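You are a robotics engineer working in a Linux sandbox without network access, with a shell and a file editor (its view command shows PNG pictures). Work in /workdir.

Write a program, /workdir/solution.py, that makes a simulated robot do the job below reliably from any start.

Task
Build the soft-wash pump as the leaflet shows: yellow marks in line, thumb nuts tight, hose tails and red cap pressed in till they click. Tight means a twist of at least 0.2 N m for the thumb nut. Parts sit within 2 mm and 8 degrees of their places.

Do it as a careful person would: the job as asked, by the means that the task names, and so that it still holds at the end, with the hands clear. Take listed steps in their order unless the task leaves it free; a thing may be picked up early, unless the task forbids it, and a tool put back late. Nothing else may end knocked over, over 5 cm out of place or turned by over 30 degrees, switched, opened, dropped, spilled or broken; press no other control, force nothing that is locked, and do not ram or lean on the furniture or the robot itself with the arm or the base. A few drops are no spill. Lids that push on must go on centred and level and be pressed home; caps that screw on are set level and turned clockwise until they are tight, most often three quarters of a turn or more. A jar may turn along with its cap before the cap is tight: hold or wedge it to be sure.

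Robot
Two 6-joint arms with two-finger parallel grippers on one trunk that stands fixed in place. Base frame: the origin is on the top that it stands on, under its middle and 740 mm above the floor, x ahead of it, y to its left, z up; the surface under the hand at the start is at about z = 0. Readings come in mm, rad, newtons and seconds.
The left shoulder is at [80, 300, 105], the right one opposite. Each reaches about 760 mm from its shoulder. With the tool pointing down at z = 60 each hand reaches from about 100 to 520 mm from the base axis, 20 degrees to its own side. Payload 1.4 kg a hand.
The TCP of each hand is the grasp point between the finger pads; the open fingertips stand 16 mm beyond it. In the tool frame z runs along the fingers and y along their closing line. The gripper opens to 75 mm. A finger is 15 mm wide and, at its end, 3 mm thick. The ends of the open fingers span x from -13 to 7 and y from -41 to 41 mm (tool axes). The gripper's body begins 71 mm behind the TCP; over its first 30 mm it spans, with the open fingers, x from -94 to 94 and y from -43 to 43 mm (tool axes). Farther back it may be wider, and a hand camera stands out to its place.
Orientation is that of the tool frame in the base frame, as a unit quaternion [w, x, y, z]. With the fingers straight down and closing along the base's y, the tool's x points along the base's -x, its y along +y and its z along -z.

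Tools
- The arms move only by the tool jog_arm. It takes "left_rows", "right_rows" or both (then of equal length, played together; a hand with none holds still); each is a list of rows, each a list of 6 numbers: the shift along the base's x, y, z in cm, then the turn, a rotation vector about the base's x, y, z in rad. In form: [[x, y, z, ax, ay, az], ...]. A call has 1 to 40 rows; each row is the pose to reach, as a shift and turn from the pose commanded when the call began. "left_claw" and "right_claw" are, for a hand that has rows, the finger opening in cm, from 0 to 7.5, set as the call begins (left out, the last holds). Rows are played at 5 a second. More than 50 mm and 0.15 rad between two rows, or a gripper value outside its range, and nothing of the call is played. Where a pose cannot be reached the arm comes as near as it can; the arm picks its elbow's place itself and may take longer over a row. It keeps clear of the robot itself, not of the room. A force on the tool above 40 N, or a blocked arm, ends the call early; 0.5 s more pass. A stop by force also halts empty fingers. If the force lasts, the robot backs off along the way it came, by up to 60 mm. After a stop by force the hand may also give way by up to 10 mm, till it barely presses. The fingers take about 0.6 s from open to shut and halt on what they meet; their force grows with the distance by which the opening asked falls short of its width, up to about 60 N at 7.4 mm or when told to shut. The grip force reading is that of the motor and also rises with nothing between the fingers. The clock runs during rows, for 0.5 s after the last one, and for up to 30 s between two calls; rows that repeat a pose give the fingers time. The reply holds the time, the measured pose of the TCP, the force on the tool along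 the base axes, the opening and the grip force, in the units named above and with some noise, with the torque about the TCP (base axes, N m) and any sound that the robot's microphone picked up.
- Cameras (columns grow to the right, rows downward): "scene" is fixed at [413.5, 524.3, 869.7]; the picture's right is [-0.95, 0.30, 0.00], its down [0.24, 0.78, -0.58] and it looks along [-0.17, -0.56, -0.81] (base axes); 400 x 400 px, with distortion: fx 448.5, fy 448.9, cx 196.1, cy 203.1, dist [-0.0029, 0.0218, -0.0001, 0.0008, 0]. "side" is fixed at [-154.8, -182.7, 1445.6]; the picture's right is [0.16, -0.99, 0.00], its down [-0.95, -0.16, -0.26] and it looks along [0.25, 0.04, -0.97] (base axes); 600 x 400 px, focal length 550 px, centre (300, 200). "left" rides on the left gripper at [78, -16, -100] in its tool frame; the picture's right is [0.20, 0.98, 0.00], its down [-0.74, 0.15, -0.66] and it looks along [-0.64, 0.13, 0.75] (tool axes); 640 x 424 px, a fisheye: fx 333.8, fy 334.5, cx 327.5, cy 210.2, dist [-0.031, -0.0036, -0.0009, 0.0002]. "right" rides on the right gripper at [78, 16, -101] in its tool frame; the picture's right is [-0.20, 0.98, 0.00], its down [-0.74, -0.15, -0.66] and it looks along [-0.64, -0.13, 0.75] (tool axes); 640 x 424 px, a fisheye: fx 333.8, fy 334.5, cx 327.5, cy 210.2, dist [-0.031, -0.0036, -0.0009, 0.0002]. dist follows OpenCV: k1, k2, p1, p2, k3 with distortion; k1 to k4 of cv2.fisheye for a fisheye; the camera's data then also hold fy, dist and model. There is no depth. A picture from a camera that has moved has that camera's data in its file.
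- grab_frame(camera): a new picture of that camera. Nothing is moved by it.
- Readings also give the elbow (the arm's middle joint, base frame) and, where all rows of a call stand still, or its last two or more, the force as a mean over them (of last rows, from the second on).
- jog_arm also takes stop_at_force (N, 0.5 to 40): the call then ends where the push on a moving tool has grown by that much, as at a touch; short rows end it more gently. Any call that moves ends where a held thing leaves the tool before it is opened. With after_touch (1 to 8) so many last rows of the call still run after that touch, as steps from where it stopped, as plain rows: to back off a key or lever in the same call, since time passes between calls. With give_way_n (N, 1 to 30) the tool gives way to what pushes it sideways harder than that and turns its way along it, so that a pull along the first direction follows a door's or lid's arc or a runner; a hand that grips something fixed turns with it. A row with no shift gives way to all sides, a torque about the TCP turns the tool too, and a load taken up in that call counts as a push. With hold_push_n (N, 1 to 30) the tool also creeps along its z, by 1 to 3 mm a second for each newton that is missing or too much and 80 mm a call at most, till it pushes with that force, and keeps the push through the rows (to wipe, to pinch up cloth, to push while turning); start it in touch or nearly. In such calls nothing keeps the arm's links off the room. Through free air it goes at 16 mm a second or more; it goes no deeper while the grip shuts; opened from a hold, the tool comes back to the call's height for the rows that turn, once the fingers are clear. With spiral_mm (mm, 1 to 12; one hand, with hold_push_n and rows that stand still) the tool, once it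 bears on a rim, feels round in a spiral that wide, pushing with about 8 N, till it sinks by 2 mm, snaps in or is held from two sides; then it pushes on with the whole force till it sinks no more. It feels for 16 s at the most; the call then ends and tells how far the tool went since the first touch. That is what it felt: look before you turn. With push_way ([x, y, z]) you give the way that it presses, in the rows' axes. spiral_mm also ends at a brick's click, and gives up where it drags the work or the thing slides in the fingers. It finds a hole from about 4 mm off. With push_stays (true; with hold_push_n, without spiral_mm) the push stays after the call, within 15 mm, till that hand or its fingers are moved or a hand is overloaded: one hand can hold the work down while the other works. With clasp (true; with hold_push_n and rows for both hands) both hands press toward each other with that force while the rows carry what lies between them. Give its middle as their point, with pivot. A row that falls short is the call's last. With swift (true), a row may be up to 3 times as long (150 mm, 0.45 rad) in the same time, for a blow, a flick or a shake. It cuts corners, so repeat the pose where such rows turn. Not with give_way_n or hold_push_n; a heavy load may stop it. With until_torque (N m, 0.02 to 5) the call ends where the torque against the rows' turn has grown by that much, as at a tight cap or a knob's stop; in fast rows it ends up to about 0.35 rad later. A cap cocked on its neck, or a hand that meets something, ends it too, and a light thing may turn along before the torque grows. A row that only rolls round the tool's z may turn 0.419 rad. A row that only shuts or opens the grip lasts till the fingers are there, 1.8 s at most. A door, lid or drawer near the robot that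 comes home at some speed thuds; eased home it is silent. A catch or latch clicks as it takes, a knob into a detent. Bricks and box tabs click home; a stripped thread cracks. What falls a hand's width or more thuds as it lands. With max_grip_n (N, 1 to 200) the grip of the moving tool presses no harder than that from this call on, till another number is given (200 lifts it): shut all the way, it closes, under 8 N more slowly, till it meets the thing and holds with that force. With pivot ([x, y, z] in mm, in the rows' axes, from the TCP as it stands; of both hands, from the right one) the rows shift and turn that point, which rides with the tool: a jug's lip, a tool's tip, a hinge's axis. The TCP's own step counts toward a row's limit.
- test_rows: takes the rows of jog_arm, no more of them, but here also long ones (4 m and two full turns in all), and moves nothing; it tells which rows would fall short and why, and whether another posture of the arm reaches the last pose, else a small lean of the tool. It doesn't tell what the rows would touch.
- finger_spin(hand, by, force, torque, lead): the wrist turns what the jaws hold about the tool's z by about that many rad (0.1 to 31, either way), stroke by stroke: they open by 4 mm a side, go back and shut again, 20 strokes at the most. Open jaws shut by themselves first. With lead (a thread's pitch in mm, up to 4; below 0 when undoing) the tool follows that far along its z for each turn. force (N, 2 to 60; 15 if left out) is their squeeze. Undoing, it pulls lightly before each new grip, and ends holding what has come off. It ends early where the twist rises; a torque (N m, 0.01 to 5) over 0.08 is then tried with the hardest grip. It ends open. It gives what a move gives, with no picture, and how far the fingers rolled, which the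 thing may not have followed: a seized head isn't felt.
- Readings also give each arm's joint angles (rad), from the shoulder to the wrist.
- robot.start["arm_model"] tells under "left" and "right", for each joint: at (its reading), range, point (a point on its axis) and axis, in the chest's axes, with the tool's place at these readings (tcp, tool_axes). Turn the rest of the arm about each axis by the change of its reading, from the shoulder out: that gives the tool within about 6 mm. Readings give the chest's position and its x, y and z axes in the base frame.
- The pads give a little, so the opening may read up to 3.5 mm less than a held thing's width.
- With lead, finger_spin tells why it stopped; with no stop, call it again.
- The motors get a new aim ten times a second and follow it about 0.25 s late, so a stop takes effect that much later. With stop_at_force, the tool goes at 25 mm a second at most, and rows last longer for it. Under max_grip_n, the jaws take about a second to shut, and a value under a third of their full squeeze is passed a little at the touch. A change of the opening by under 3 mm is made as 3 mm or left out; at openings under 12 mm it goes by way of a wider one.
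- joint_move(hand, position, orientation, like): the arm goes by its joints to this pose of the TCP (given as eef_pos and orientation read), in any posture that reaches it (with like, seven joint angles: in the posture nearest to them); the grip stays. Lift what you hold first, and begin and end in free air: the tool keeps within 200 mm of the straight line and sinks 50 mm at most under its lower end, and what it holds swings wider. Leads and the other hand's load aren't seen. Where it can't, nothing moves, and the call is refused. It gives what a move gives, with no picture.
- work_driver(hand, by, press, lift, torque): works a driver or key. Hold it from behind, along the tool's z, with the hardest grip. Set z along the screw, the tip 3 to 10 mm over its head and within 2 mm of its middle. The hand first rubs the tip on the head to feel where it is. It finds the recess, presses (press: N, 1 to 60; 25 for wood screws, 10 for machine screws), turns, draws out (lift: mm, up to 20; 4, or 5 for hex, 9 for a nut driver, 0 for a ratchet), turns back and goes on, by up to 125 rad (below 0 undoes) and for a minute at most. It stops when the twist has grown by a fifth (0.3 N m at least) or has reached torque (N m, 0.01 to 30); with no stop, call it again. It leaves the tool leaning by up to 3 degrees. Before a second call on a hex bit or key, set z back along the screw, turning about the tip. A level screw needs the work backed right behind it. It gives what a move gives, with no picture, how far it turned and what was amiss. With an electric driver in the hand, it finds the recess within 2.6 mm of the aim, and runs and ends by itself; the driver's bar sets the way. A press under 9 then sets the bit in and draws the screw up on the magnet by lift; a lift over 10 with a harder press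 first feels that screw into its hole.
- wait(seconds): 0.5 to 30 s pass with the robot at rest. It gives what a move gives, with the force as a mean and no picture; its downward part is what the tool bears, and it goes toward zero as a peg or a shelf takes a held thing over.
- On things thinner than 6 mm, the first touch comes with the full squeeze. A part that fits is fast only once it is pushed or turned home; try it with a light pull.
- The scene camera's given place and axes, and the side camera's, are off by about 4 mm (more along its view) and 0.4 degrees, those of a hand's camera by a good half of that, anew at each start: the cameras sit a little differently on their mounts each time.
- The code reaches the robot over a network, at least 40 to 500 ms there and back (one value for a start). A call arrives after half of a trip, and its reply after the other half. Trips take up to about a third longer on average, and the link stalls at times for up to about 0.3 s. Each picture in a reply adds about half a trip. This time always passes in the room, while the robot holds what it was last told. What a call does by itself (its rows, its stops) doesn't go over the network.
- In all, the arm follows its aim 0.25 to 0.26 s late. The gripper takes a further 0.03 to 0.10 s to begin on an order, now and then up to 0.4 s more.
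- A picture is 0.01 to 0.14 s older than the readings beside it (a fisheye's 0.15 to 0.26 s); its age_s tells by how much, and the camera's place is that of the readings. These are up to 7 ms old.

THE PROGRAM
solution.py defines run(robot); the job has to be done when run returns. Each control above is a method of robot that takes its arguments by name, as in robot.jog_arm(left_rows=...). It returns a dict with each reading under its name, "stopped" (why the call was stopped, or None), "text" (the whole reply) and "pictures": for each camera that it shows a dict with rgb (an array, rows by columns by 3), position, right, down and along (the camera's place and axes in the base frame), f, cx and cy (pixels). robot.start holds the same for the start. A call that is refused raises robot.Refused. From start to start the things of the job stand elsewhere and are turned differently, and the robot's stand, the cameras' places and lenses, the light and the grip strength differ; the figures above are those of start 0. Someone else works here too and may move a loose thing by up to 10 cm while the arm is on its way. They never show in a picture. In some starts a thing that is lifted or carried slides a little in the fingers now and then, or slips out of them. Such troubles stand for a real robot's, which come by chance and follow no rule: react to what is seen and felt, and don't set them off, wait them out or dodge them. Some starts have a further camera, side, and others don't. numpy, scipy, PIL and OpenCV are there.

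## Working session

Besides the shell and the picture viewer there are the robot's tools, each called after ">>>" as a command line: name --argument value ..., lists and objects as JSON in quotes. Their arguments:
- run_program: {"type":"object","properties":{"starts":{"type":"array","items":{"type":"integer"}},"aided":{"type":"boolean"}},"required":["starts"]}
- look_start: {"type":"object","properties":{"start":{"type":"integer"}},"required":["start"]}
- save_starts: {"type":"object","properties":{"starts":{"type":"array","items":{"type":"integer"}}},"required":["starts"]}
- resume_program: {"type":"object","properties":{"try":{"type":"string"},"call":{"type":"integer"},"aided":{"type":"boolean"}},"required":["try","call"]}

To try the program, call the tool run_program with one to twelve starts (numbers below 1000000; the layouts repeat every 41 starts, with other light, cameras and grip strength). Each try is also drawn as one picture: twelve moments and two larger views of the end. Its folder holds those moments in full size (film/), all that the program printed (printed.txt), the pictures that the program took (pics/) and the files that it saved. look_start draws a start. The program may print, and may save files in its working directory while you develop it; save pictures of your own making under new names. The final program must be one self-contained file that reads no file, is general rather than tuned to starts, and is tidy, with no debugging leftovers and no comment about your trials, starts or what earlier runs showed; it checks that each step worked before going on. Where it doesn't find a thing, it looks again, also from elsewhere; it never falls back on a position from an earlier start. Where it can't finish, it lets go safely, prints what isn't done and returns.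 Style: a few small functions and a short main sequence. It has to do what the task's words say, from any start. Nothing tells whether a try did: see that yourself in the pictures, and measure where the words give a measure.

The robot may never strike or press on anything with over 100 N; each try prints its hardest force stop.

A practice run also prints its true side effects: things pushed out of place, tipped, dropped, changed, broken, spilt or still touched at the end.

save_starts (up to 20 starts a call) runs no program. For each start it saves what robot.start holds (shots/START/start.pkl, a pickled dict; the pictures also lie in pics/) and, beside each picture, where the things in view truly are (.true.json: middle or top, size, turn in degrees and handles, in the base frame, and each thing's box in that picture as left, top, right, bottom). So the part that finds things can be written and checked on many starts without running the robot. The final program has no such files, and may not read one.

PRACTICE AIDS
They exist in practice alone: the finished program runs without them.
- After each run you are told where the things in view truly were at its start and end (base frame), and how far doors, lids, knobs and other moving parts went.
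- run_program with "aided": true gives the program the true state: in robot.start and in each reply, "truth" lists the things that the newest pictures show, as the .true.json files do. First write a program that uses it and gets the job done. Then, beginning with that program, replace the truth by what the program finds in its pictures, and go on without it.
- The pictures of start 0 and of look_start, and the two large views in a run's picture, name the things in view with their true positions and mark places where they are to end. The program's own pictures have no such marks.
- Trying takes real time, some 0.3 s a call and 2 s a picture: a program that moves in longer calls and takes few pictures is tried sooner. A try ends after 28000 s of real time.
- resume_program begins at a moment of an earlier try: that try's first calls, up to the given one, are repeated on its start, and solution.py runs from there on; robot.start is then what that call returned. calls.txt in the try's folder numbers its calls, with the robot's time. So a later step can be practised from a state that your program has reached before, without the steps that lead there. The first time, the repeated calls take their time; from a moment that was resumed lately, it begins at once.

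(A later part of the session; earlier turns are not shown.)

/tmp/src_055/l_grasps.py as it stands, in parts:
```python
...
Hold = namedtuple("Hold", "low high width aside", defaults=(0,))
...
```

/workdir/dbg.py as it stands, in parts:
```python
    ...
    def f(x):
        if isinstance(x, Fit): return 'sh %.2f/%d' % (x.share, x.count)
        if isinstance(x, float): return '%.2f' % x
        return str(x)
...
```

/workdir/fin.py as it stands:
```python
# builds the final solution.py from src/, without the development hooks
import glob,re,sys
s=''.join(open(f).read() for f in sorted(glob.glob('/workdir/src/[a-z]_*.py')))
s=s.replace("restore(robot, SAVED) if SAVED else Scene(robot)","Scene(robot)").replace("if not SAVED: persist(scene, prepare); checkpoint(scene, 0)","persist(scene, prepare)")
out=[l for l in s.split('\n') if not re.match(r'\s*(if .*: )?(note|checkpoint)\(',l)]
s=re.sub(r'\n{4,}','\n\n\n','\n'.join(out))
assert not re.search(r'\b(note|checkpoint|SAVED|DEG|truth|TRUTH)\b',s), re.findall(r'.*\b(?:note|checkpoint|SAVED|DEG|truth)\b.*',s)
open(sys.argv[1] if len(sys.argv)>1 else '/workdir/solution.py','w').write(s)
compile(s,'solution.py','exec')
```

View /workdir/v/a.png

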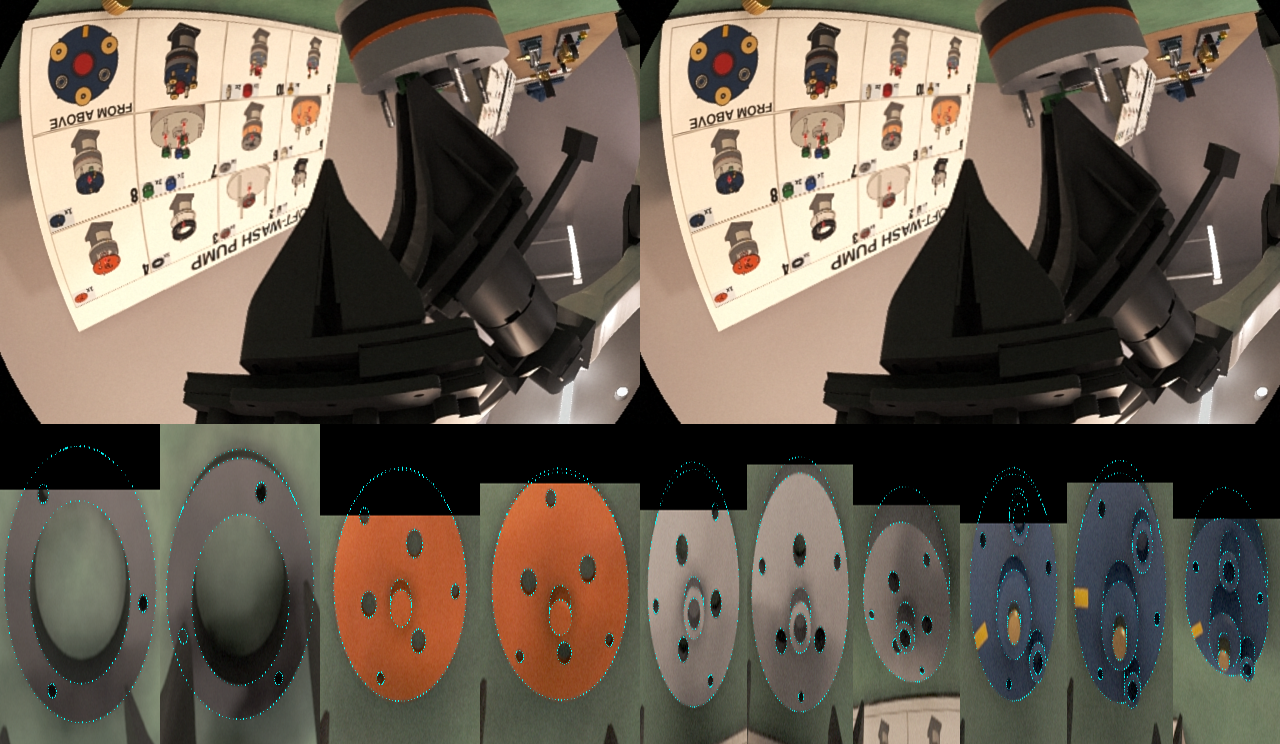

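```bash
cd /workdir; python3 fin.py; wc -l solution.py; awk 'length>128{print FNR}' solution.py; python3 -m pyflakes solution.py 2>/dev/null | head; grep -n -i "open(\|pickle\|truth\|trial\|start [0-9]\|debug\|print(\|#" solution.py | grep -v "# -----" | cut -c1-170; python3 - <<'E'
import ast,re,collections
s=open('/workdir/solution.py').read(); t=ast.parse(s)
names=[n.name for n in ast.walk(t) if isinstance(n,(ast.FunctionDef,ast.ClassDef))]+[x.id for n in t.body if isinstance(n,ast.Assign) for tg in n.targets for x in ast.walk(tg) if isinstance(x,ast.Name)]
print('unused',[n for n in names if len(re.findall(r'\b'+n+r'\b',s))<2])
print(sorted(((n.end_lineno-n.lineno+1,n.name) for n in ast.walk(t) if isinstance(n,ast.FunctionDef)),reverse=True)[:6])
E
sed -n '/^def ranked/,/^# -------/p' solution.py; sed -n '/^def persist/,$p' solution.py
```

```text
2283 solution.py
1656
218:# Bare steel mirrors the mat, so these parts have a hue on some of their steps only.
223:# For each kind: its hue, the share of it that has that hue, and the tilts at which it rests, the likeliest first.
503:    # joint zeros, camera shift and turn, sag of joints 2 to 5, shift and turn of the arm's foot
708:# What is fixed to the bench, measured from the point of its top that lies under the motor.
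710:MAT_GRACE = 2.5  # the fingertips may brush the mat
717:# The leaflet, from the middle of its lower edge, and the room in which it stands.
720:# The robot's own mast, and the foot of an arm.
1020:# Logarithms of red to green and of blue to green, less those of the mat.
1375:# A part's place in the motor's axes, how far above it the part meets the hole or pin that guides it,
1376:# and from how far above it the part may slide home by itself.
1488:# The band of a part that is gripped: its heights, its width and its distance from the axis.
1494:# An arm's grasp in the part's axes, the way by which the hand draws off, and the stop to leave the part at, if any.
2089:FREE_TWIST = 0.12  # the most that the joints' friction shows while the nut runs free, in N m
2161:# The height of the face that the fingertips bear on, and the width of what they hold above it.
2261:            print(f"Trying again: {trouble}")
2276:        print("The pump is built.")
2278:        print(f"Stopped, as {trouble}. Not done:", ", ".join(seat.kind for seat in STEPS[scene.done:]))
unused []
[(40, 'read_hues'), (29, 'pick'), (29, 'fit_edges'), (25, 'tighten'), (25, 'survey'), (25, 'post_watcher')]
def ranked(scene, thing, tools, costs):
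    """The indices of the cheapest tool poses, the arm's first. One that is passed over counts as tried in vain."""
    tools = np.broadcast_to(tools, costs.shape + (4, 4))
    for _ in range(60):
        index = np.unravel_index((costs + shunned(scene, thing, tools)).argmin(), costs.shape)
        if costs[index] >= NEVER:
            return
        yield index
        scene.vain.append(tools[index].copy())
        costs[index] = NEVER


def tool_at(thing, move, back=0.0):
    return shifted(thing.frame @ move.grasp, move.way * back)


def first_allowed(scene, thing, moves, spare):
    """The first move that the robot allows with the fingers opened for it, or None."""
    for move in moves:
        take_turn(scene, move.arm, move.hold.width + PICK_SLACK)
        if all(move.arm.may_reach(tool_at(thing, move, back), spare) for back in (0, HOVER + 5)):
            return move
    return None


def plan_move(scene, thing, seats, rise):
    """The move that takes the thing toward its seat, with the stop to leave it at if it can't go straight there."""
    kind, grasps, hold_costs = thing.kind, grasps_of(thing.kind)[0], grasps_of(thing.kind)[1][:, None]

    def link(take, leave):
        return take + hold_costs + (leave if kind in PLATES else leave.min(2, keepdims=True))

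    start = grasp_costs(scene, kind, thing.frame, [PICK_SLACK] * 2, HOVER, scene.bodies())
    goal = np.min([grasp_costs(scene, kind, seat, (RELEASE_SLACK, 0), rise, scene.bodies(thing)) for seat in seats], 0)
    best, stop, stops = link(start, goal), None, []
    for tries, spot in zip(range(7), free_spots(scene, thing)):
        if best.min() < 9 + 4 * tries or start.min() >= NEVER:
            break
        stops += stops_at(scene, thing, spot)
        to_go = np.array([link(each.take, goal).min() for each in stops])
        for near in [stops[k] for k in np.argsort(to_go)[:4]]:
            to_go = np.minimum(to_go, [link(each.take, near.leave).min() + 5 + to_go[stops.index(near)] for each in stops])
        for each, rest in zip(stops, to_go):
            costs = link(start, each.leave) + 5 + rest
            if costs.min() < best.min():
                best, stop = costs, each
    moves = (Move(scene.arms[k[0]], grasps[k[1:]], HOLDS[kind], UP, stop)
             for k in ranked(scene, thing, thing.frame @ grasps, best))
    return first_allowed(scene, thing, moves, 6)


def plan_rescue(scene, thing):
    """A move that only gets a small part out of a tight place, gripped askew by any of its steps or by its ends."""
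    def cost(values, arm, hold):
        yaw, roll, pitch, height, depth = values
        frames = np.tile(np.eye(4), (len(yaw), 1, 1))
        frames[:, :3, :3] = spins(2, yaw) @ spins(0, roll) @ spins(1, pitch) @ TOOL_DOWN
        frames[:, :3, 3] = apply(thing.frame, np.outer(height, UP)) - frames[:, :3, 2] * depth[:, None] - 2.5 * frames[:, :3, 0]
        paths = arm.solve(np.concatenate([frames @ pose(None, -UP * back) for back in (0, 15, HOVER)]))
        clear = scene.clearance(arm, paths, hold.width + PICK_SLACK, others=scene.other(arm).home)
        clear = np.minimum(clear, 40 * arm.chain.room(paths) - 1).reshape(3, -1).min(0)
        skew = np.arcsin(np.abs(frames[:, :3, 1] @ thing.frame[:3, 2])) - LEVEL * (hold.width == thing.shape.height)
        tried.append((frames, 16 * skew ** 2 + 16 * roll ** 2 - 4 * clear.clip(None, 3.5)))
        return tried[-1][1] + shunned(scene, thing, frames)

    half, tried = thing.shape.height / 2, []
    holds = [Hold(low, high, 2 * radius) for _, _, low, high, radius in thing.shape.solids] + [Hold(half - 4, half + 4, 2 * half)]
    for arm, hold in itertools.product(scene.arms, holds):
        bounds = [(-np.pi, np.pi), (-0.5, 0.5), (-1.1, 1.1), (hold.low + 3, hold.high - 3), (8, 13)]
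        differential_evolution(cost, bounds, (arm, hold), "randtobest1bin", 30, 20, tol=0, polish=False, vectorized=True,
                               updating="deferred", seed=scene.dice)
    costs = np.reshape([costs for _, costs in tried], (2, len(holds), -1))
    tools = np.reshape([frames for frames, _ in tried], costs.shape + (4, 4))
    moves = (Move(scene.arms[k[0]], inv(thing.frame) @ tools[k], holds[k[1]], -tools[k][:3, 2], None)
             for k in ranked(scene, thing, tools, np.where(costs < 8, costs, NEVER)))
    return first_allowed(scene, thing, moves, 0)


# ---------------------------------------------------------------- picking up and putting down
def persist(scene, step, *details):
    """Does a step, and begins it anew with free hands for as long as it fails."""
    for attempt in range(TRIES):
        try:
            if attempt:
                free_hands(scene)
            return step(scene, *details)
        except (Trouble, scene.robot.Refused) as trouble:
            print(f"Trying again: {trouble}")
    raise Trouble("a step failed too often")


def build(scene):
    for seat in STEPS[scene.done:]:
        persist(scene, add_part, seat)
        scene.done += 1


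def run(robot):
    scene = Scene(robot)
    try:
        persist(scene, prepare)
        build(scene)
        print("The pump is built.")
    except (Trouble, robot.Refused) as trouble:
        print(f"Stopped, as {trouble}. Not done:", ", ".join(seat.kind for seat in STEPS[scene.done:]))
    if scene.motor is not None:
        with contextlib.suppress(Trouble, robot.Refused):
            free_hands(scene)
            for arm in scene.arms:
                park(scene, arm)
```

```bash
cd /workdir; python3 - <<'E'
g='src/l_grasps.py'; s=open(g).read()
a='''    holds = [Hold(low, high, 2 * radius) for _, _, low, high, radius in thing.shape.solids] + [Hold(half - 4, half + 4, 2 * half)]
'''
b='''    holds = [Hold(low, high, 2 * radius) for _, _, low, high, radius in thing.shape.solids]
    holds.append(Hold(half - 4, half + 4, 2 * half))
'''
assert a in s; open(g,'w').write(s.replace(a,b))
E
python3 fin.py; awk 'length>128{print FNR}' solution.py; cp solution.py /tmp/final_056.py; md5sum solution.py
```

```text
123f25de21eaae622a1b29f054ebd3db  solution.py
```

>>> run_program --starts '[349,350,351,352,353,354,355,356,357,358,359,360]'

```text
start 349: the program ran to its end; ended at 2704 s after 1123 calls; force stops 0; side effects: none; picture: runs/056_start349/film.png
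truly, at the start (base frame, mm): cam bearing middle [458.0, -22.0, 6.0], turned -82.0 degrees; drive housing middle [208.0, 308.0, 10.0], turned -114.0 degrees; diaphragm plate middle [377.0, 571.0, 8.0], turned -152.0 degrees; diaphragm piston middle [459.0, -148.0, 8.0], turned -109.0 degrees; inlet valve middle [146.0, -16.0, 8.0], turned 150.0 degrees; diaphragm piston middle [145.0, 209.0, 8.0], turned -156.0 degrees; inlet valve middle [249.0, 67.0, 8.0], turned -123.0 degrees; diaphragm piston middle [471.0, 219.0, 8.0], turned -46.0 degrees; inlet valve middle [477.0, -105.0, 8.0], turned -127.0 degrees; valve plate middle [420.0, 325.0, 15.0], turned -84.0 degrees; outlet valve middle [349.0, 86.0, 8.0], turned -94.0 degrees; pump cover middle [547.0, 557.0, 22.0], turned -65.0 degrees; thumb nut middle [193.0, 56.0, 13.0], turned 110.0 degrees; thumb nut middle [458.0, 104.0, 13.0], turned -81.0 degrees; thumb nut middle [219.0, -11.0, 13.0], turned 113.0 degrees; hose tail middle [401.0, -170.0, 8.0], turned 157.0 degrees
truly, at the end (base frame, mm): drive housing middle [354.0, 186.0, 112.0], turned 149.0 degrees; diaphragm plate middle [354.0, 186.0, 130.0], turned 149.0 degrees; diaphragm piston middle [367.0, 207.0, 127.0], turned -20.0 degrees; inlet valve middle [329.0, 187.0, 148.0], turned -84.0 degrees; diaphragm piston middle [329.0, 187.0, 127.0], turned -28.0 degrees; valve plate middle [354.0, 186.0, 141.0], turned -91.0 degrees; outlet valve middle [354.0, 186.0, 158.0], turned -114.0 degrees; pump cover middle [355.0, 185.0, 168.0], turned -91.0 degrees; thumb nut middle [333.0, 148.0, 180.0], turned -120.0 degrees; thumb nut middle [398.0, 184.0, 180.0], turned 27.0 degrees; thumb nut middle [334.0, 223.0, 180.0], turned 173.0 degrees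; hose tail middle [373.0, 153.0, 186.0], turned -64.0 degrees; hose tail middle [375.0, 217.0, 186.0], turned 77.0 degrees; pressure cap middle [355.0, 185.0, 194.0], turned 125.0 degrees; pump motor middle [355.0, 185.0, 90.0], turned -91.0 degrees
The pump is built.

start 350: the program ran to its end; ended at 2821 s after 1146 calls; force stops 0; side effects: none; picture: runs/056_start350/film.png
truly, at the start (base frame, mm): cam bearing middle [110.0, 59.0, 6.0], turned -108.0 degrees; drive housing middle [239.0, 263.0, 10.0], turned -143.0 degrees; diaphragm plate middle [186.0, 474.0, 8.0], turned -4.0 degrees; diaphragm piston middle [443.0, -3.0, 8.0], turned -46.0 degrees; inlet valve middle [51.0, -58.0, 8.0], turned 84.0 degrees; diaphragm piston middle [253.0, 46.0, 8.0], turned -1.0 degrees; inlet valve middle [475.0, -117.0, 8.0], turned -62.0 degrees; diaphragm piston middle [186.0, 5.0, 8.0], turned 117.0 degrees; inlet valve middle [443.0, 77.0, 8.0], turned -34.0 degrees; valve plate middle [442.0, 244.0, 15.0], turned -97.0 degrees; outlet valve middle [457.0, 142.0, 8.0], turned -93.0 degrees; pump cover middle [422.0, 410.0, 22.0], turned 29.0 degrees; thumb nut middle [174.0, -245.0, 13.0], turned -179.0 degrees; thumb nut middle [190.0, -85.0, 13.0], turned 14.0 degrees; thumb nut middle [235.0, 95.0, 13.0], turned 68.0 degrees; hose tail middle [248.0, -177.0, 8.0], turned 34.0 degrees
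truly, at the end (base frame, mm): cam bearing middle [355.0, 85.0, 108.0], turned -130.0 degrees; drive housing middle [355.0, 86.0, 112.0], turned 151.0 degrees; diaphragm plate middle [355.0, 86.0, 130.0], turned -89.0 degrees; diaphragm piston middle [368.0, 65.0, 127.0], turned -109.0 degrees; inlet valve middle [368.0, 65.0, 148.0], turned 65.0 degrees; diaphragm piston middle [330.0, 86.0, 127.0], turned 32.0 degrees; inlet valve middle [367.0, 108.0, 148.0], turned -21.0 degrees; diaphragm piston middle [367.0, 108.0, 127.0], turned 95.0 degrees; inlet valve middle [330.0, 86.0, 148.0], turned -160.0 degrees; valve plate middle [355.0, 86.0, 141.0], turned -89.0 degrees; outlet valve middle [355.0, 86.0, 158.0], turned -83.0 degrees; pump cover middle [355.0, 85.0, 168.0], turned -89.0 degrees; thumb nut middle [334.0, 47.0, 180.0], turned 170.0 degrees; thumb nut middle [333.0, 122.0, 180.0], turned 28.0 degrees; thumb nut middle [398.0, 86.0, 180.0], turned 79.0 degrees; hose tail middle [374.0, 54.0, 186.0], turned -100.0 degrees
Trying again: the inlet lies otherwise than was thought
Trying again: the nut is not where it was
The pump is built.

start 351: the program ran to its end; ended at 3203 s after 1211 calls; force stops 0; side effects: none; picture: runs/056_start351/film.png
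truly, at the start (base frame, mm): cam bearing middle [395.0, 94.0, 6.0], turned -160.0 degrees; drive housing middle [187.0, 296.0, 10.0], turned -1.0 degrees; diaphragm plate middle [333.0, 539.0, 8.0], turned 8.0 degrees; diaphragm piston middle [477.0, 143.0, 8.0], turned -71.0 degrees; inlet valve middle [474.0, 32.0, 8.0], turned -67.0 degrees; diaphragm piston middle [463.0, -89.0, 8.0], turned 168.0 degrees; inlet valve middle [248.0, 114.0, 8.0], turned -158.0 degrees; diaphragm piston middle [177.0, 129.0, 8.0], turned 67.0 degrees; inlet valve middle [180.0, 217.0, 8.0], turned 71.0 degrees; valve plate middle [408.0, 362.0, 15.0], turned -162.0 degrees; outlet valve middle [156.0, 57.0, 8.0], turned -15.0 degrees; pump cover middle [537.0, 503.0, 22.0], turned -10.0 degrees; thumb nut middle [403.0, -142.0, 13.0], turned 120.0 degrees; thumb nut middle [448.0, 204.0, 13.0], turned -9.0 degrees; thumb nut middle [164.0, -41.0, 13.0], turned 33.0 degrees; hose tail middle [228.0, 183.0, 8.0], turned -108.0 degrees
truly, at the end (base frame, mm): cam bearing middle [355.0, 185.0, 108.0], turned 170.0 degrees; drive housing middle [355.0, 186.0, 112.0], turned -91.0 degrees; diaphragm plate middle [354.0, 186.0, 130.0], turned -91.0 degrees; diaphragm piston middle [329.0, 186.0, 127.0], turned -111.0 degrees; inlet valve middle [367.0, 208.0, 148.0], turned -20.0 degrees; diaphragm piston middle [366.0, 164.0, 127.0], turned 146.0 degrees; inlet valve middle [366.0, 164.0, 148.0], turned -151.0 degrees; diaphragm piston middle [367.0, 208.0, 127.0], turned 73.0 degrees; inlet valve middle [329.0, 187.0, 148.0], turned 53.0 degrees; valve plate middle [354.0, 186.0, 141.0], turned 149.0 degrees; outlet valve middle [354.0, 186.0, 158.0], turned 24.0 degrees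; pump cover middle [355.0, 186.0, 168.0], turned -91.0 degrees; thumb nut middle [398.0, 184.0, 180.0], turned -179.0 degrees; thumb nut middle [333.0, 148.0, 180.0], turned 145.0 degrees; thumb nut middle [334.0, 223.0, 180.0], turned 59.0 degrees; hose tail middle [373.0, 153.0, 186.0], turned -64.0 degrees
The pump is built.

start 352: the program ran to its end; ended at 2731 s after 1146 calls; force stops 0; side effects: none; picture: runs/056_start352/film.png
truly, at the start (base frame, mm): cam bearing middle [152.0, -84.0, 6.0], turned 5.0 degrees; drive housing middle [148.0, 139.0, 10.0], turned 122.0 degrees; diaphragm plate middle [289.0, 424.0, 8.0], turned -37.0 degrees; diaphragm piston middle [296.0, -282.0, 8.0], turned 115.0 degrees; inlet valve middle [381.0, -266.0, 8.0], turned 99.0 degrees; diaphragm piston middle [232.0, -173.0, 8.0], turned 15.0 degrees; inlet valve middle [475.0, -14.0, 8.0], turned -55.0 degrees; diaphragm piston middle [466.0, 110.0, 8.0], turned -32.0 degrees; inlet valve middle [204.0, -120.0, 8.0], turned 126.0 degrees; valve plate middle [418.0, 233.0, 15.0], turned -75.0 degrees; outlet valve middle [259.0, 54.0, 8.0], turned -167.0 degrees; pump cover middle [548.0, 387.0, 22.0], turned -8.0 degrees; thumb nut middle [361.0, -13.0, 13.0], turned -59.0 degrees; thumb nut middle [189.0, -3.0, 13.0], turned -112.0 degrees; thumb nut middle [475.0, 62.0, 13.0], turned -149.0 degrees; hose tail middle [176.0, -193.0, 8.0], turned -7.0 degrees
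truly, at the end (base frame, mm): cam bearing middle [355.0, 85.0, 108.0], turned 26.0 degrees; drive housing middle [355.0, 86.0, 112.0], turned 150.0 degrees; diaphragm plate middle [355.0, 86.0, 130.0], turned -90.0 degrees; diaphragm piston middle [330.0, 87.0, 127.0], turned -11.0 degrees; inlet valve middle [330.0, 86.0, 148.0], turned 169.0 degrees; valve plate middle [355.0, 86.0, 141.0], turned -90.0 degrees; outlet valve middle [355.0, 86.0, 158.0], turned -134.0 degrees; pump cover middle [355.0, 86.0, 168.0], turned -90.0 degrees; thumb nut middle [333.0, 48.0, 180.0], turned 174.0 degrees; thumb nut middle [398.0, 85.0, 180.0], turned 20.0 degrees; thumb nut middle [334.0, 122.0, 180.0], turned 81.0 degrees; hose tail middle [373.0, 54.0, 186.0], turned -116.0 degrees; hose tail middle [373.0, 118.0, 186.0], turned 178.0 degrees; pressure cap middle [355.0, 85.0, 195.0], turned -66.0 degrees
The pump is built.

start 353: the program ran to its end; ended at 2826 s after 1098 calls; force stops 0; side effects: none; picture: runs/056_start353/film.png
truly, at the start (base frame, mm): cam bearing middle [293.0, -187.0, 6.0], turned 17.0 degrees; drive housing middle [288.0, 326.0, 10.0], turned -78.0 degrees; diaphragm plate middle [341.0, 488.0, 8.0], turned 84.0 degrees; diaphragm piston middle [183.0, 311.0, 8.0], turned -122.0 degrees; inlet valve middle [218.0, 177.0, 8.0], turned 135.0 degrees; diaphragm piston middle [543.0, -76.0, 8.0], turned -98.0 degrees; inlet valve middle [359.0, -165.0, 8.0], turned -161.0 degrees; diaphragm piston middle [246.0, -61.0, 8.0], turned 62.0 degrees; inlet valve middle [139.0, 94.0, 8.0], turned 30.0 degrees; valve plate middle [449.0, 331.0, 15.0], turned 79.0 degrees; outlet valve middle [250.0, 106.0, 8.0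], turned 122.0 degrees; pump cover middle [563.0, 520.0, 22.0], turned -157.0 degrees; thumb nut middle [485.0, 126.0, 13.0], turned 61.0 degrees; thumb nut middle [479.0, 70.0, 13.0], turned -81.0 degrees; thumb nut middle [493.0, 181.0, 13.0], turned -1.0 degrees; hose tail middle [273.0, 230.0, 8.0], turned 152.0 degrees
truly, at the end (base frame, mm): cam bearing middle [355.0, 185.0, 108.0], turned 12.0 degrees; drive housing middle [354.0, 185.0, 112.0], turned -91.0 degrees; diaphragm plate middle [355.0, 185.0, 130.0], turned 29.0 degrees; diaphragm piston middle [368.0, 207.0, 127.0], turned -53.0 degrees; inlet valve middle [367.0, 207.0, 148.0], turned 176.0 degrees; diaphragm piston middle [330.0, 186.0, 127.0], turned -80.0 degrees; diaphragm piston middle [367.0, 164.0, 127.0], turned 103.0 degrees; inlet valve middle [366.0, 164.0, 148.0], turned 50.0 degrees; valve plate middle [355.0, 186.0, 141.0], turned 29.0 degrees; outlet valve middle [354.0, 186.0, 158.0], turned 144.0 degrees; pump cover middle [355.0, 185.0, 168.0], turned -91.0 degrees; thumb nut middle [398.0, 184.0, 180.0], turned 33.0 degrees; thumb nut middle [334.0, 223.0, 180.0], turned 53.0 degrees; thumb nut middle [333.0, 148.0, 180.0], turned 89.0 degrees; hose tail middle [373.0, 152.0, 186.0], turned -140.0 degrees; hose tail middle [375.0, 216.0, 186.0], turned 105.0 degrees
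The pump is built.

start 354: the program ran to its end; ended at 2534 s after 1099 calls; force stops 0; side effects: none; picture: runs/056_start354/film.png
truly, at the start (base frame, mm): cam bearing middle [392.0, -247.0, 6.0], turned -118.0 degrees; drive housing middle [232.0, 325.0, 10.0], turned 114.0 degrees; diaphragm plate middle [291.0, 484.0, 8.0], turned -92.0 degrees; diaphragm piston middle [342.0, 294.0, 8.0], turned -19.0 degrees; inlet valve middle [390.0, 278.0, 8.0], turned -133.0 degrees; diaphragm piston middle [198.0, -108.0, 8.0], turned 120.0 degrees; inlet valve middle [461.0, -105.0, 8.0], turned -145.0 degrees; diaphragm piston middle [229.0, 124.0, 8.0], turned 170.0 degrees; inlet valve middle [210.0, 47.0, 8.0], turned 160.0 degrees; valve plate middle [432.0, 366.0, 15.0], turned -84.0 degrees; outlet valve middle [145.0, -32.0, 8.0], turned -27.0 degrees; pump cover middle [520.0, 547.0, 22.0], turned -46.0 degrees; thumb nut middle [492.0, 138.0, 13.0], turned 34.0 degrees; thumb nut middle [240.0, -192.0, 13.0], turned 117.0 degrees; thumb nut middle [271.0, -56.0, 13.0], turned 78.0 degrees; hose tail middle [422.0, 104.0, 8.0], turned -158.0 degrees
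truly, at the end (base frame, mm): cam bearing middle [355.0, 185.0, 108.0], turned -76.0 degrees; drive housing middle [355.0, 186.0, 112.0], turned 29.0 degrees; diaphragm plate middle [355.0, 185.0, 130.0], turned 149.0 degrees; diaphragm piston middle [330.0, 187.0, 127.0], turned -50.0 degrees; inlet valve middle [367.0, 208.0, 148.0], turned -93.0 degrees; diaphragm piston middle [368.0, 208.0, 127.0], turned -155.0 degrees; inlet valve middle [330.0, 187.0, 148.0], turned -163.0 degrees; valve plate middle [355.0, 186.0, 141.0], turned -91.0 degrees; outlet valve middle [354.0, 186.0, 158.0], turned 24.0 degrees; pump cover middle [355.0, 186.0, 168.0], turned -91.0 degrees; thumb nut middle [398.0, 184.0, 180.0], turned 48.0 degrees; thumb nut middle [334.0, 223.0, 180.0], turned 180.0 degrees; thumb nut middle [333.0, 148.0, 180.0], turned 66.0 degrees; hose tail middle [372.0, 153.0, 186.0], turned -37.0 degrees; hose tail middle [374.0, 217.0, 186.0], turned 129.0 degrees; pressure cap middle [355.0, 186.0, 195.0], turned 55.0 degrees
The pump is built.

start 355: the program ran to its end; ended at 2648 s after 1122 calls; force stops 0; side effects: none; picture: runs/056_start355/film.png
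truly, at the start (base frame, mm): cam bearing middle [469.0, 43.0, 6.0], turned -28.0 degrees; drive housing middle [148.0, 96.0, 10.0], turned 67.0 degrees; diaphragm plate middle [339.0, 309.0, 8.0], turned 54.0 degrees; diaphragm piston middle [235.0, -8.0, 8.0], turned 81.0 degrees; inlet valve middle [243.0, -203.0, 8.0], turned -57.0 degrees; diaphragm piston middle [463.0, -178.0, 8.0], turned 70.0 degrees; inlet valve middle [128.0, -194.0, 8.0], turned -9.0 degrees; diaphragm piston middle [341.0, 82.0, 8.0], turned 112.0 degrees; inlet valve middle [510.0, -287.0, 8.0], turned -144.0 degrees; valve plate middle [436.0, 135.0, 15.0], turned -92.0 degrees; outlet valve middle [152.0, -125.0, 8.0], turned 141.0 degrees; pump cover middle [506.0, 284.0, 22.0], turned 178.0 degrees; thumb nut middle [463.0, -116.0, 13.0], turned -50.0 degrees; thumb nut middle [238.0, -333.0, 13.0], turned 132.0 degrees; thumb nut middle [197.0, -61.0, 13.0], turned 34.0 degrees; hose tail middle [480.0, -24.0, 8.0], turned -47.0 degrees
truly, at the end (base frame, mm): cam bearing middle [355.0, -15.0, 108.0], turned -40.0 degrees; drive housing middle [354.0, -15.0, 112.0], turned 149.0 degrees; diaphragm plate middle [354.0, -15.0, 130.0], turned 29.0 degrees; diaphragm piston middle [367.0, 7.0, 127.0], turned 59.0 degrees; inlet valve middle [367.0, 7.0, 148.0], turned -29.0 degrees; diaphragm piston middle [329.0, -14.0, 127.0], turned 77.0 degrees; diaphragm piston middle [366.0, -36.0, 127.0], turned 123.0 degrees; valve plate middle [354.0, -15.0, 141.0], turned -91.0 degrees; outlet valve middle [354.0, -14.0, 158.0], turned 172.0 degrees; pump cover middle [354.0, -15.0, 168.0], turned -91.0 degrees; thumb nut middle [333.0, -52.0, 180.0], turned 149.0 degrees; thumb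 nut middle [334.0, 23.0, 180.0], turned 165.0 degrees; thumb nut middle [398.0, -16.0, 180.0], turned -140.0 degrees; hose tail middle [374.0, 17.0, 186.0], turned 127.0 degrees; hose tail middle [372.0, -47.0, 186.0], turned -91.0 degrees; pressure cap middle [354.0, -15.0, 194.0], turned -14.0 degrees
Trying again: the diaphragm is not where it was
The pump is built.

start 356: the program ran to its end; ended at 2817 s after 1115 calls; force stops 0; side effects: none; picture: runs/056_start356/film.png
truly, at the start (base frame, mm): cam bearing middle [469.0, 32.0, 6.0], turned 112.0 degrees; drive housing middle [144.0, 147.0, 10.0], turned -155.0 degrees; diaphragm plate middle [246.0, 352.0, 8.0], turned -57.0 degrees; diaphragm piston middle [255.0, 35.0, 8.0], turned 89.0 degrees; inlet valve middle [378.0, -5.0, 8.0], turned -178.0 degrees; diaphragm piston middle [446.0, -27.0, 8.0], turned 137.0 degrees; inlet valve middle [242.0, 70.0, 8.0], turned 79.0 degrees; diaphragm piston middle [469.0, -108.0, 8.0], turned -94.0 degrees; inlet valve middle [206.0, 35.0, 8.0], turned -158.0 degrees; valve plate middle [431.0, 243.0, 15.0], turned -103.0 degrees; outlet valve middle [156.0, -105.0, 8.0], turned -3.0 degrees; pump cover middle [479.0, 446.0, 22.0], turned 102.0 degrees; thumb nut middle [500.0, -174.0, 13.0], turned -115.0 degrees; thumb nut middle [377.0, -329.0, 13.0], turned -152.0 degrees; thumb nut middle [469.0, 124.0, 13.0], turned 67.0 degrees; hose tail middle [485.0, -56.0, 8.0], turned -91.0 degrees
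truly, at the end (base frame, mm): cam bearing middle [355.0, 85.0, 108.0], turned 115.0 degrees; drive housing middle [354.0, 86.0, 112.0], turned 149.0 degrees; diaphragm plate middle [355.0, 86.0, 130.0], turned -91.0 degrees; diaphragm piston middle [368.0, 108.0, 127.0], turned 108.0 degrees; diaphragm piston middle [330.0, 87.0, 127.0], turned 122.0 degrees; inlet valve middle [330.0, 87.0, 148.0], turned 105.0 degrees; diaphragm piston middle [366.0, 64.0, 127.0], turned -95.0 degrees; inlet valve middle [368.0, 108.0, 148.0], turned -168.0 degrees; valve plate middle [355.0, 86.0, 141.0], turned -91.0 degrees; outlet valve middle [355.0, 86.0, 158.0], turned 24.0 degrees; pump cover middle [355.0, 85.0, 168.0], turned -91.0 degrees; thumb nut middle [334.0, 123.0, 180.0], turned -165.0 degrees; thumb nut middle [398.0, 84.0, 180.0], turned -169.0 degrees; thumb nut middle [333.0, 48.0, 180.0], turned -113.0 degrees; hose tail middle [373.0, 52.0, 186.0], turned -80.0 degrees; hose tail middle [374.0, 116.0, 186.0], turned 75.0 degrees
Trying again: the housing is not where it was
The pump is built.

start 357: the program ran to its end; ended at 2847 s after 1209 calls; force stops 0; side effects: none; picture: runs/056_start357/film.png
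truly, at the start (base frame, mm): cam bearing middle [239.0, 368.0, 6.0], turned -107.0 degrees; drive housing middle [277.0, 273.0, 10.0], turned -90.0 degrees; diaphragm plate middle [281.0, 519.0, 8.0], turned 9.0 degrees; diaphragm piston middle [287.0, 401.0, 8.0], turned 116.0 degrees; inlet valve middle [357.0, -214.0, 8.0], turned 14.0 degrees; diaphragm piston middle [127.0, 92.0, 8.0], turned 40.0 degrees; inlet valve middle [467.0, -70.0, 8.0], turned 62.0 degrees; diaphragm piston middle [241.0, 112.0, 8.0], turned -158.0 degrees; inlet valve middle [185.0, 121.0, 8.0], turned 13.0 degrees; valve plate middle [420.0, 326.0, 15.0], turned -78.0 degrees; outlet valve middle [211.0, -41.0, 8.0], turned -57.0 degrees; pump cover middle [506.0, 472.0, 22.0], turned -13.0 degrees; thumb nut middle [156.0, -133.0, 13.0], turned 28.0 degrees; thumb nut middle [220.0, 32.0, 13.0], turned -53.0 degrees; thumb nut middle [469.0, -116.0, 13.0], turned 86.0 degrees; hose tail middle [235.0, -266.0, 8.0], turned -104.0 degrees
truly, at the end (base frame, mm): cam bearing middle [355.0, 135.0, 108.0], turned 134.0 degrees; drive housing middle [354.0, 136.0, 112.0], turned -91.0 degrees; diaphragm plate middle [354.0, 136.0, 130.0], turned -91.0 degrees; diaphragm piston middle [329.0, 137.0, 127.0], turned 63.0 degrees; diaphragm piston middle [367.0, 157.0, 127.0], turned 108.0 degrees; inlet valve middle [366.0, 114.0, 148.0], turned 61.0 degrees; diaphragm piston middle [366.0, 114.0, 127.0], turned -150.0 degrees; inlet valve middle [329.0, 137.0, 148.0], turned 42.0 degrees; valve plate middle [354.0, 136.0, 141.0], turned -91.0 degrees; outlet valve middle [354.0, 136.0, 158.0], turned -19.0 degrees; pump cover middle [354.0, 136.0, 168.0], turned -91.0 degrees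; thumb nut middle [333.0, 98.0, 180.0], turned 177.0 degrees; thumb nut middle [334.0, 173.0, 180.0], turned 149.0 degrees; thumb nut middle [398.0, 134.0, 180.0], turned -175.0 degrees; hose tail middle [372.0, 103.0, 186.0], turned -123.0 degrees; hose tail middle [374.0, 167.0, 186.0], turned 89.0 degrees
Trying again: the bearing is not where it was
The pump is built.

start 358: the program ran to its end; ended at 3373 s after 1197 calls; force stops 0; side effects: none; picture: runs/056_start358/film.png
truly, at the start (base frame, mm): cam bearing middle [214.0, -186.0, 6.0], turned -61.0 degrees; drive housing middle [208.0, 382.0, 10.0], turned -80.0 degrees; diaphragm plate middle [270.0, 527.0, 8.0], turned 174.0 degrees; diaphragm piston middle [518.0, -215.0, 8.0], turned -90.0 degrees; inlet valve middle [293.0, 268.0, 8.0], turned 106.0 degrees; diaphragm piston middle [183.0, 73.0, 8.0], turned -132.0 degrees; inlet valve middle [487.0, 15.0, 8.0], turned 58.0 degrees; diaphragm piston middle [490.0, -138.0, 8.0], turned 67.0 degrees; inlet valve middle [269.0, 96.0, 8.0], turned -168.0 degrees; valve plate middle [376.0, 341.0, 15.0], turned -3.0 degrees; outlet valve middle [503.0, 156.0, 8.0], turned -108.0 degrees; pump cover middle [542.0, 513.0, 22.0], turned 62.0 degrees; thumb nut middle [328.0, 104.0, 13.0], turned 129.0 degrees; thumb nut middle [197.0, -30.0, 13.0], turned -32.0 degrees; thumb nut middle [466.0, 99.0, 13.0], turned 22.0 degrees; hose tail middle [444.0, 232.0, 8.0], turned 35.0 degrees
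truly, at the end (base frame, mm): drive housing middle [355.0, 186.0, 112.0], turned 149.0 degrees; diaphragm plate middle [354.0, 185.0, 130.0], turned 149.0 degrees; inlet valve middle [366.0, 164.0, 148.0], turned 121.0 degrees; diaphragm piston middle [367.0, 207.0, 127.0], turned -56.0 degrees; inlet valve middle [329.0, 186.0, 148.0], turned -147.0 degrees; valve plate middle [354.0, 185.0, 141.0], turned 29.0 degrees; outlet valve middle [354.0, 185.0, 158.0], turned -56.0 degrees; pump cover middle [354.0, 185.0, 168.0], turned -91.0 degrees; thumb nut middle [333.0, 148.0, 180.0], turned -117.0 degrees; thumb nut middle [334.0, 223.0, 180.0], turned 168.0 degrees; thumb nut middle [398.0, 184.0, 180.0], turned 24.0 degrees; hose tail middle [374.0, 217.0, 186.0], turned 119.0 degrees; hose tail middle [372.0, 153.0, 186.0], turned -92.0 degrees; pressure cap middle [355.0, 185.0, 195.0], turned -148.0 degrees; pump motor middle [355.0, 185.0, 90.0], turned -91.0 degrees
Trying again: the piston is not where it was
Trying again: the piston sits badly in the fingers
Trying again: the nut is not where it was
The pump is built.

start 359: the program ran to its end; ended at 2725 s after 1082 calls; force stops 0; side effects: none; picture: runs/056_start359/film.png
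truly, at the start (base frame, mm): cam bearing middle [189.0, -42.0, 6.0], turned -164.0 degrees; drive housing middle [166.0, 135.0, 10.0], turned 118.0 degrees; diaphragm plate middle [230.0, 315.0, 8.0], turned -23.0 degrees; diaphragm piston middle [485.0, 52.0, 8.0], turned 5.0 degrees; inlet valve middle [268.0, 117.0, 8.0], turned -90.0 degrees; diaphragm piston middle [241.0, -268.0, 8.0], turned -171.0 degrees; inlet valve middle [486.0, -259.0, 8.0], turned 77.0 degrees; diaphragm piston middle [265.0, -118.0, 8.0], turned -50.0 degrees; inlet valve middle [117.0, -88.0, 8.0], turned 52.0 degrees; valve plate middle [395.0, 182.0, 15.0], turned -9.0 degrees; outlet valve middle [330.0, -102.0, 8.0], turned -171.0 degrees; pump cover middle [434.0, 332.0, 22.0], turned -115.0 degrees; thumb nut middle [237.0, -366.0, 13.0], turned -167.0 degrees; thumb nut middle [407.0, -359.0, 11.0], turned -92.0 degrees; thumb nut middle [465.0, -89.0, 13.0], turned 170.0 degrees; hose tail middle [363.0, -406.0, 8.0], turned -4.0 degrees
truly, at the end (base frame, mm): cam bearing middle [355.0, -15.0, 108.0], turned -162.0 degrees; drive housing middle [355.0, -14.0, 112.0], turned 29.0 degrees; diaphragm plate middle [355.0, -14.0, 130.0], turned -91.0 degrees; valve plate middle [355.0, -14.0, 141.0], turned -91.0 degrees; pump cover middle [355.0, -14.0, 168.0], turned -91.0 degrees; thumb nut middle [333.0, -52.0, 180.0], turned 159.0 degrees; thumb nut middle [398.0, -16.0, 180.0], turned -8.0 degrees; thumb nut middle [334.0, 23.0, 180.0], turned 140.0 degrees; hose tail middle [374.0, 17.0, 186.0], turned 80.0 degrees; hose tail middle [373.0, -47.0, 186.0], turned -106.0 degrees; pressure cap middle [355.0, -14.0, 195.0], turned -114.0 degrees
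The pump is built.

start 360: the program ran to its end; ended at 3455 s after 1487 calls; force stops 0; side effects: none; picture: runs/056_start360/film.png
truly, at the start (base frame, mm): cam bearing middle [245.0, -372.0, 6.0], turned 37.0 degrees; drive housing middle [153.0, -88.0, 10.0], turned 95.0 degrees; diaphragm plate middle [194.0, 327.0, 8.0], turned 177.0 degrees; diaphragm piston middle [142.0, -217.0, 8.0], turned 59.0 degrees; inlet valve middle [77.0, 49.0, 8.0], turned 159.0 degrees; diaphragm piston middle [382.0, 162.0, 8.0], turned 10.0 degrees; inlet valve middle [231.0, -315.0, 8.0], turned 33.0 degrees; diaphragm piston middle [489.0, -278.0, 8.0], turned 139.0 degrees; inlet valve middle [53.0, -75.0, 8.0], turned 23.0 degrees; valve plate middle [291.0, 190.0, 15.0], turned -172.0 degrees; outlet valve middle [433.0, 143.0, 8.0], turned -15.0 degrees; pump cover middle [398.0, 393.0, 22.0], turned -10.0 degrees; thumb nut middle [360.0, -53.0, 13.0], turned 75.0 degrees; thumb nut middle [2.0, -127.0, 13.0], turned -89.0 degrees; thumb nut middle [420.0, -92.0, 13.0], turned 81.0 degrees; hose tail middle [276.0, -299.0, 8.0], turned -70.0 degrees
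truly, at the end (base frame, mm): cam bearing middle [305.0, 35.0, 108.0], turned 158.0 degrees; drive housing middle [305.0, 36.0, 112.0], turned 149.0 degrees; diaphragm plate middle [305.0, 36.0, 130.0], turned 149.0 degrees; diaphragm piston middle [318.0, 57.0, 127.0], turned -22.0 degrees; inlet valve middle [317.0, 14.0, 148.0], turned -132.0 degrees; diaphragm piston middle [317.0, 14.0, 127.0], turned -12.0 degrees; inlet valve middle [318.0, 58.0, 148.0], turned 110.0 degrees; diaphragm piston middle [280.0, 37.0, 127.0], turned -144.0 degrees; inlet valve middle [280.0, 37.0, 148.0], turned -125.0 degrees; valve plate middle [305.0, 36.0, 141.0], turned 149.0 degrees; outlet valve middle [305.0, 36.0, 158.0], turned -35.0 degrees; pump cover middle [305.0, 36.0, 168.0], turned -91.0 degrees; thumb nut middle [348.0, 34.0, 180.0], turned -10.0 degrees; thumb nut middle [284.0, 73.0, 180.0], turned 53.0 degrees; thumb nut middle [283.0, -2.0, 180.0], turned -142.0 degrees; hose tail middle [323.0, 3.0, 186.0], turned -104.0 degrees
Trying again: the piston is not where it was
Trying again: the inlet did not go in
Trying again: the nut is not where it was
Trying again: the nut lies otherwise than was thought
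The pump is built.
```

```bash
cd /workdir; ls runs/056_start360 runs/056_start360/film; sed -n '600,603p' runs/056_start360/calls.txt | cut -c1-300; grep -c -i "thud\|click\|snap" runs/056_start360/*.txt; cat > endsheet.py <<'E'
import cv2,glob,sys,numpy as np
ims=[]
for d in sorted(glob.glob(f'/workdir/runs/{sys.argv[1]}_*')):
    fs=sorted(glob.glob(d+'/pics/*.png'),key=lambda f:int(f.split('/')[-1].split('_')[0]))
    im=cv2.imread(fs[-1]); h=cv2.cvtColor(im,cv2.COLOR_BGR2HSV)
    red=((h[...,0]<7)|(h[...,0]>172))&(h[...,1]>150)&(h[...,2]>40)
    n,lab,st,c=cv2.connectedComponentsWithStats(red.astype(np.uint8)); k=1+st[1:,4].argmax() if n>1 else 0
    x,y=c[k]; M=np.array([[1.1,0,160-1.1*x],[0,1.1,160-1.1*y]]); im=cv2.warpAffine((255*(im/255.)**0.7).astype(np.uint8),M,(320,320),flags=cv2.INTER_CUBIC)
    cv2.putText(im,d[-3:],(4,16),0,0.6,(0,255,255),2); ims.append(im)
while len(ims)%4: ims.append(ims[0]*0)
cv2.imwrite('/workdir/v/a.png',np.vstack([np.hstack(ims[i:i+4]) for i in range(0,len(ims),4)]))
E
python3 endsheet.py 056
```

```text
runs/056_start360:
calls.txt
film
film.png
pics
printed.txt
solution.py

runs/056_start360/film:
00_0s.png
01_61s.png
02_165s.png
03_264s.png
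04_560s.png
05_862s.png
06_1183s.png
07_1459s.png
08_2004s.png
09_2473s.png
10_3203s.png
11_3455s.png
600 1238.6 s grab_frame
601 1247.6 s jog_arm
602 1249.0 s jog_arm
603 1250.3 s jog_arm
runs/056_start360/calls.txt:0
runs/056_start360/printed.txt:0
```

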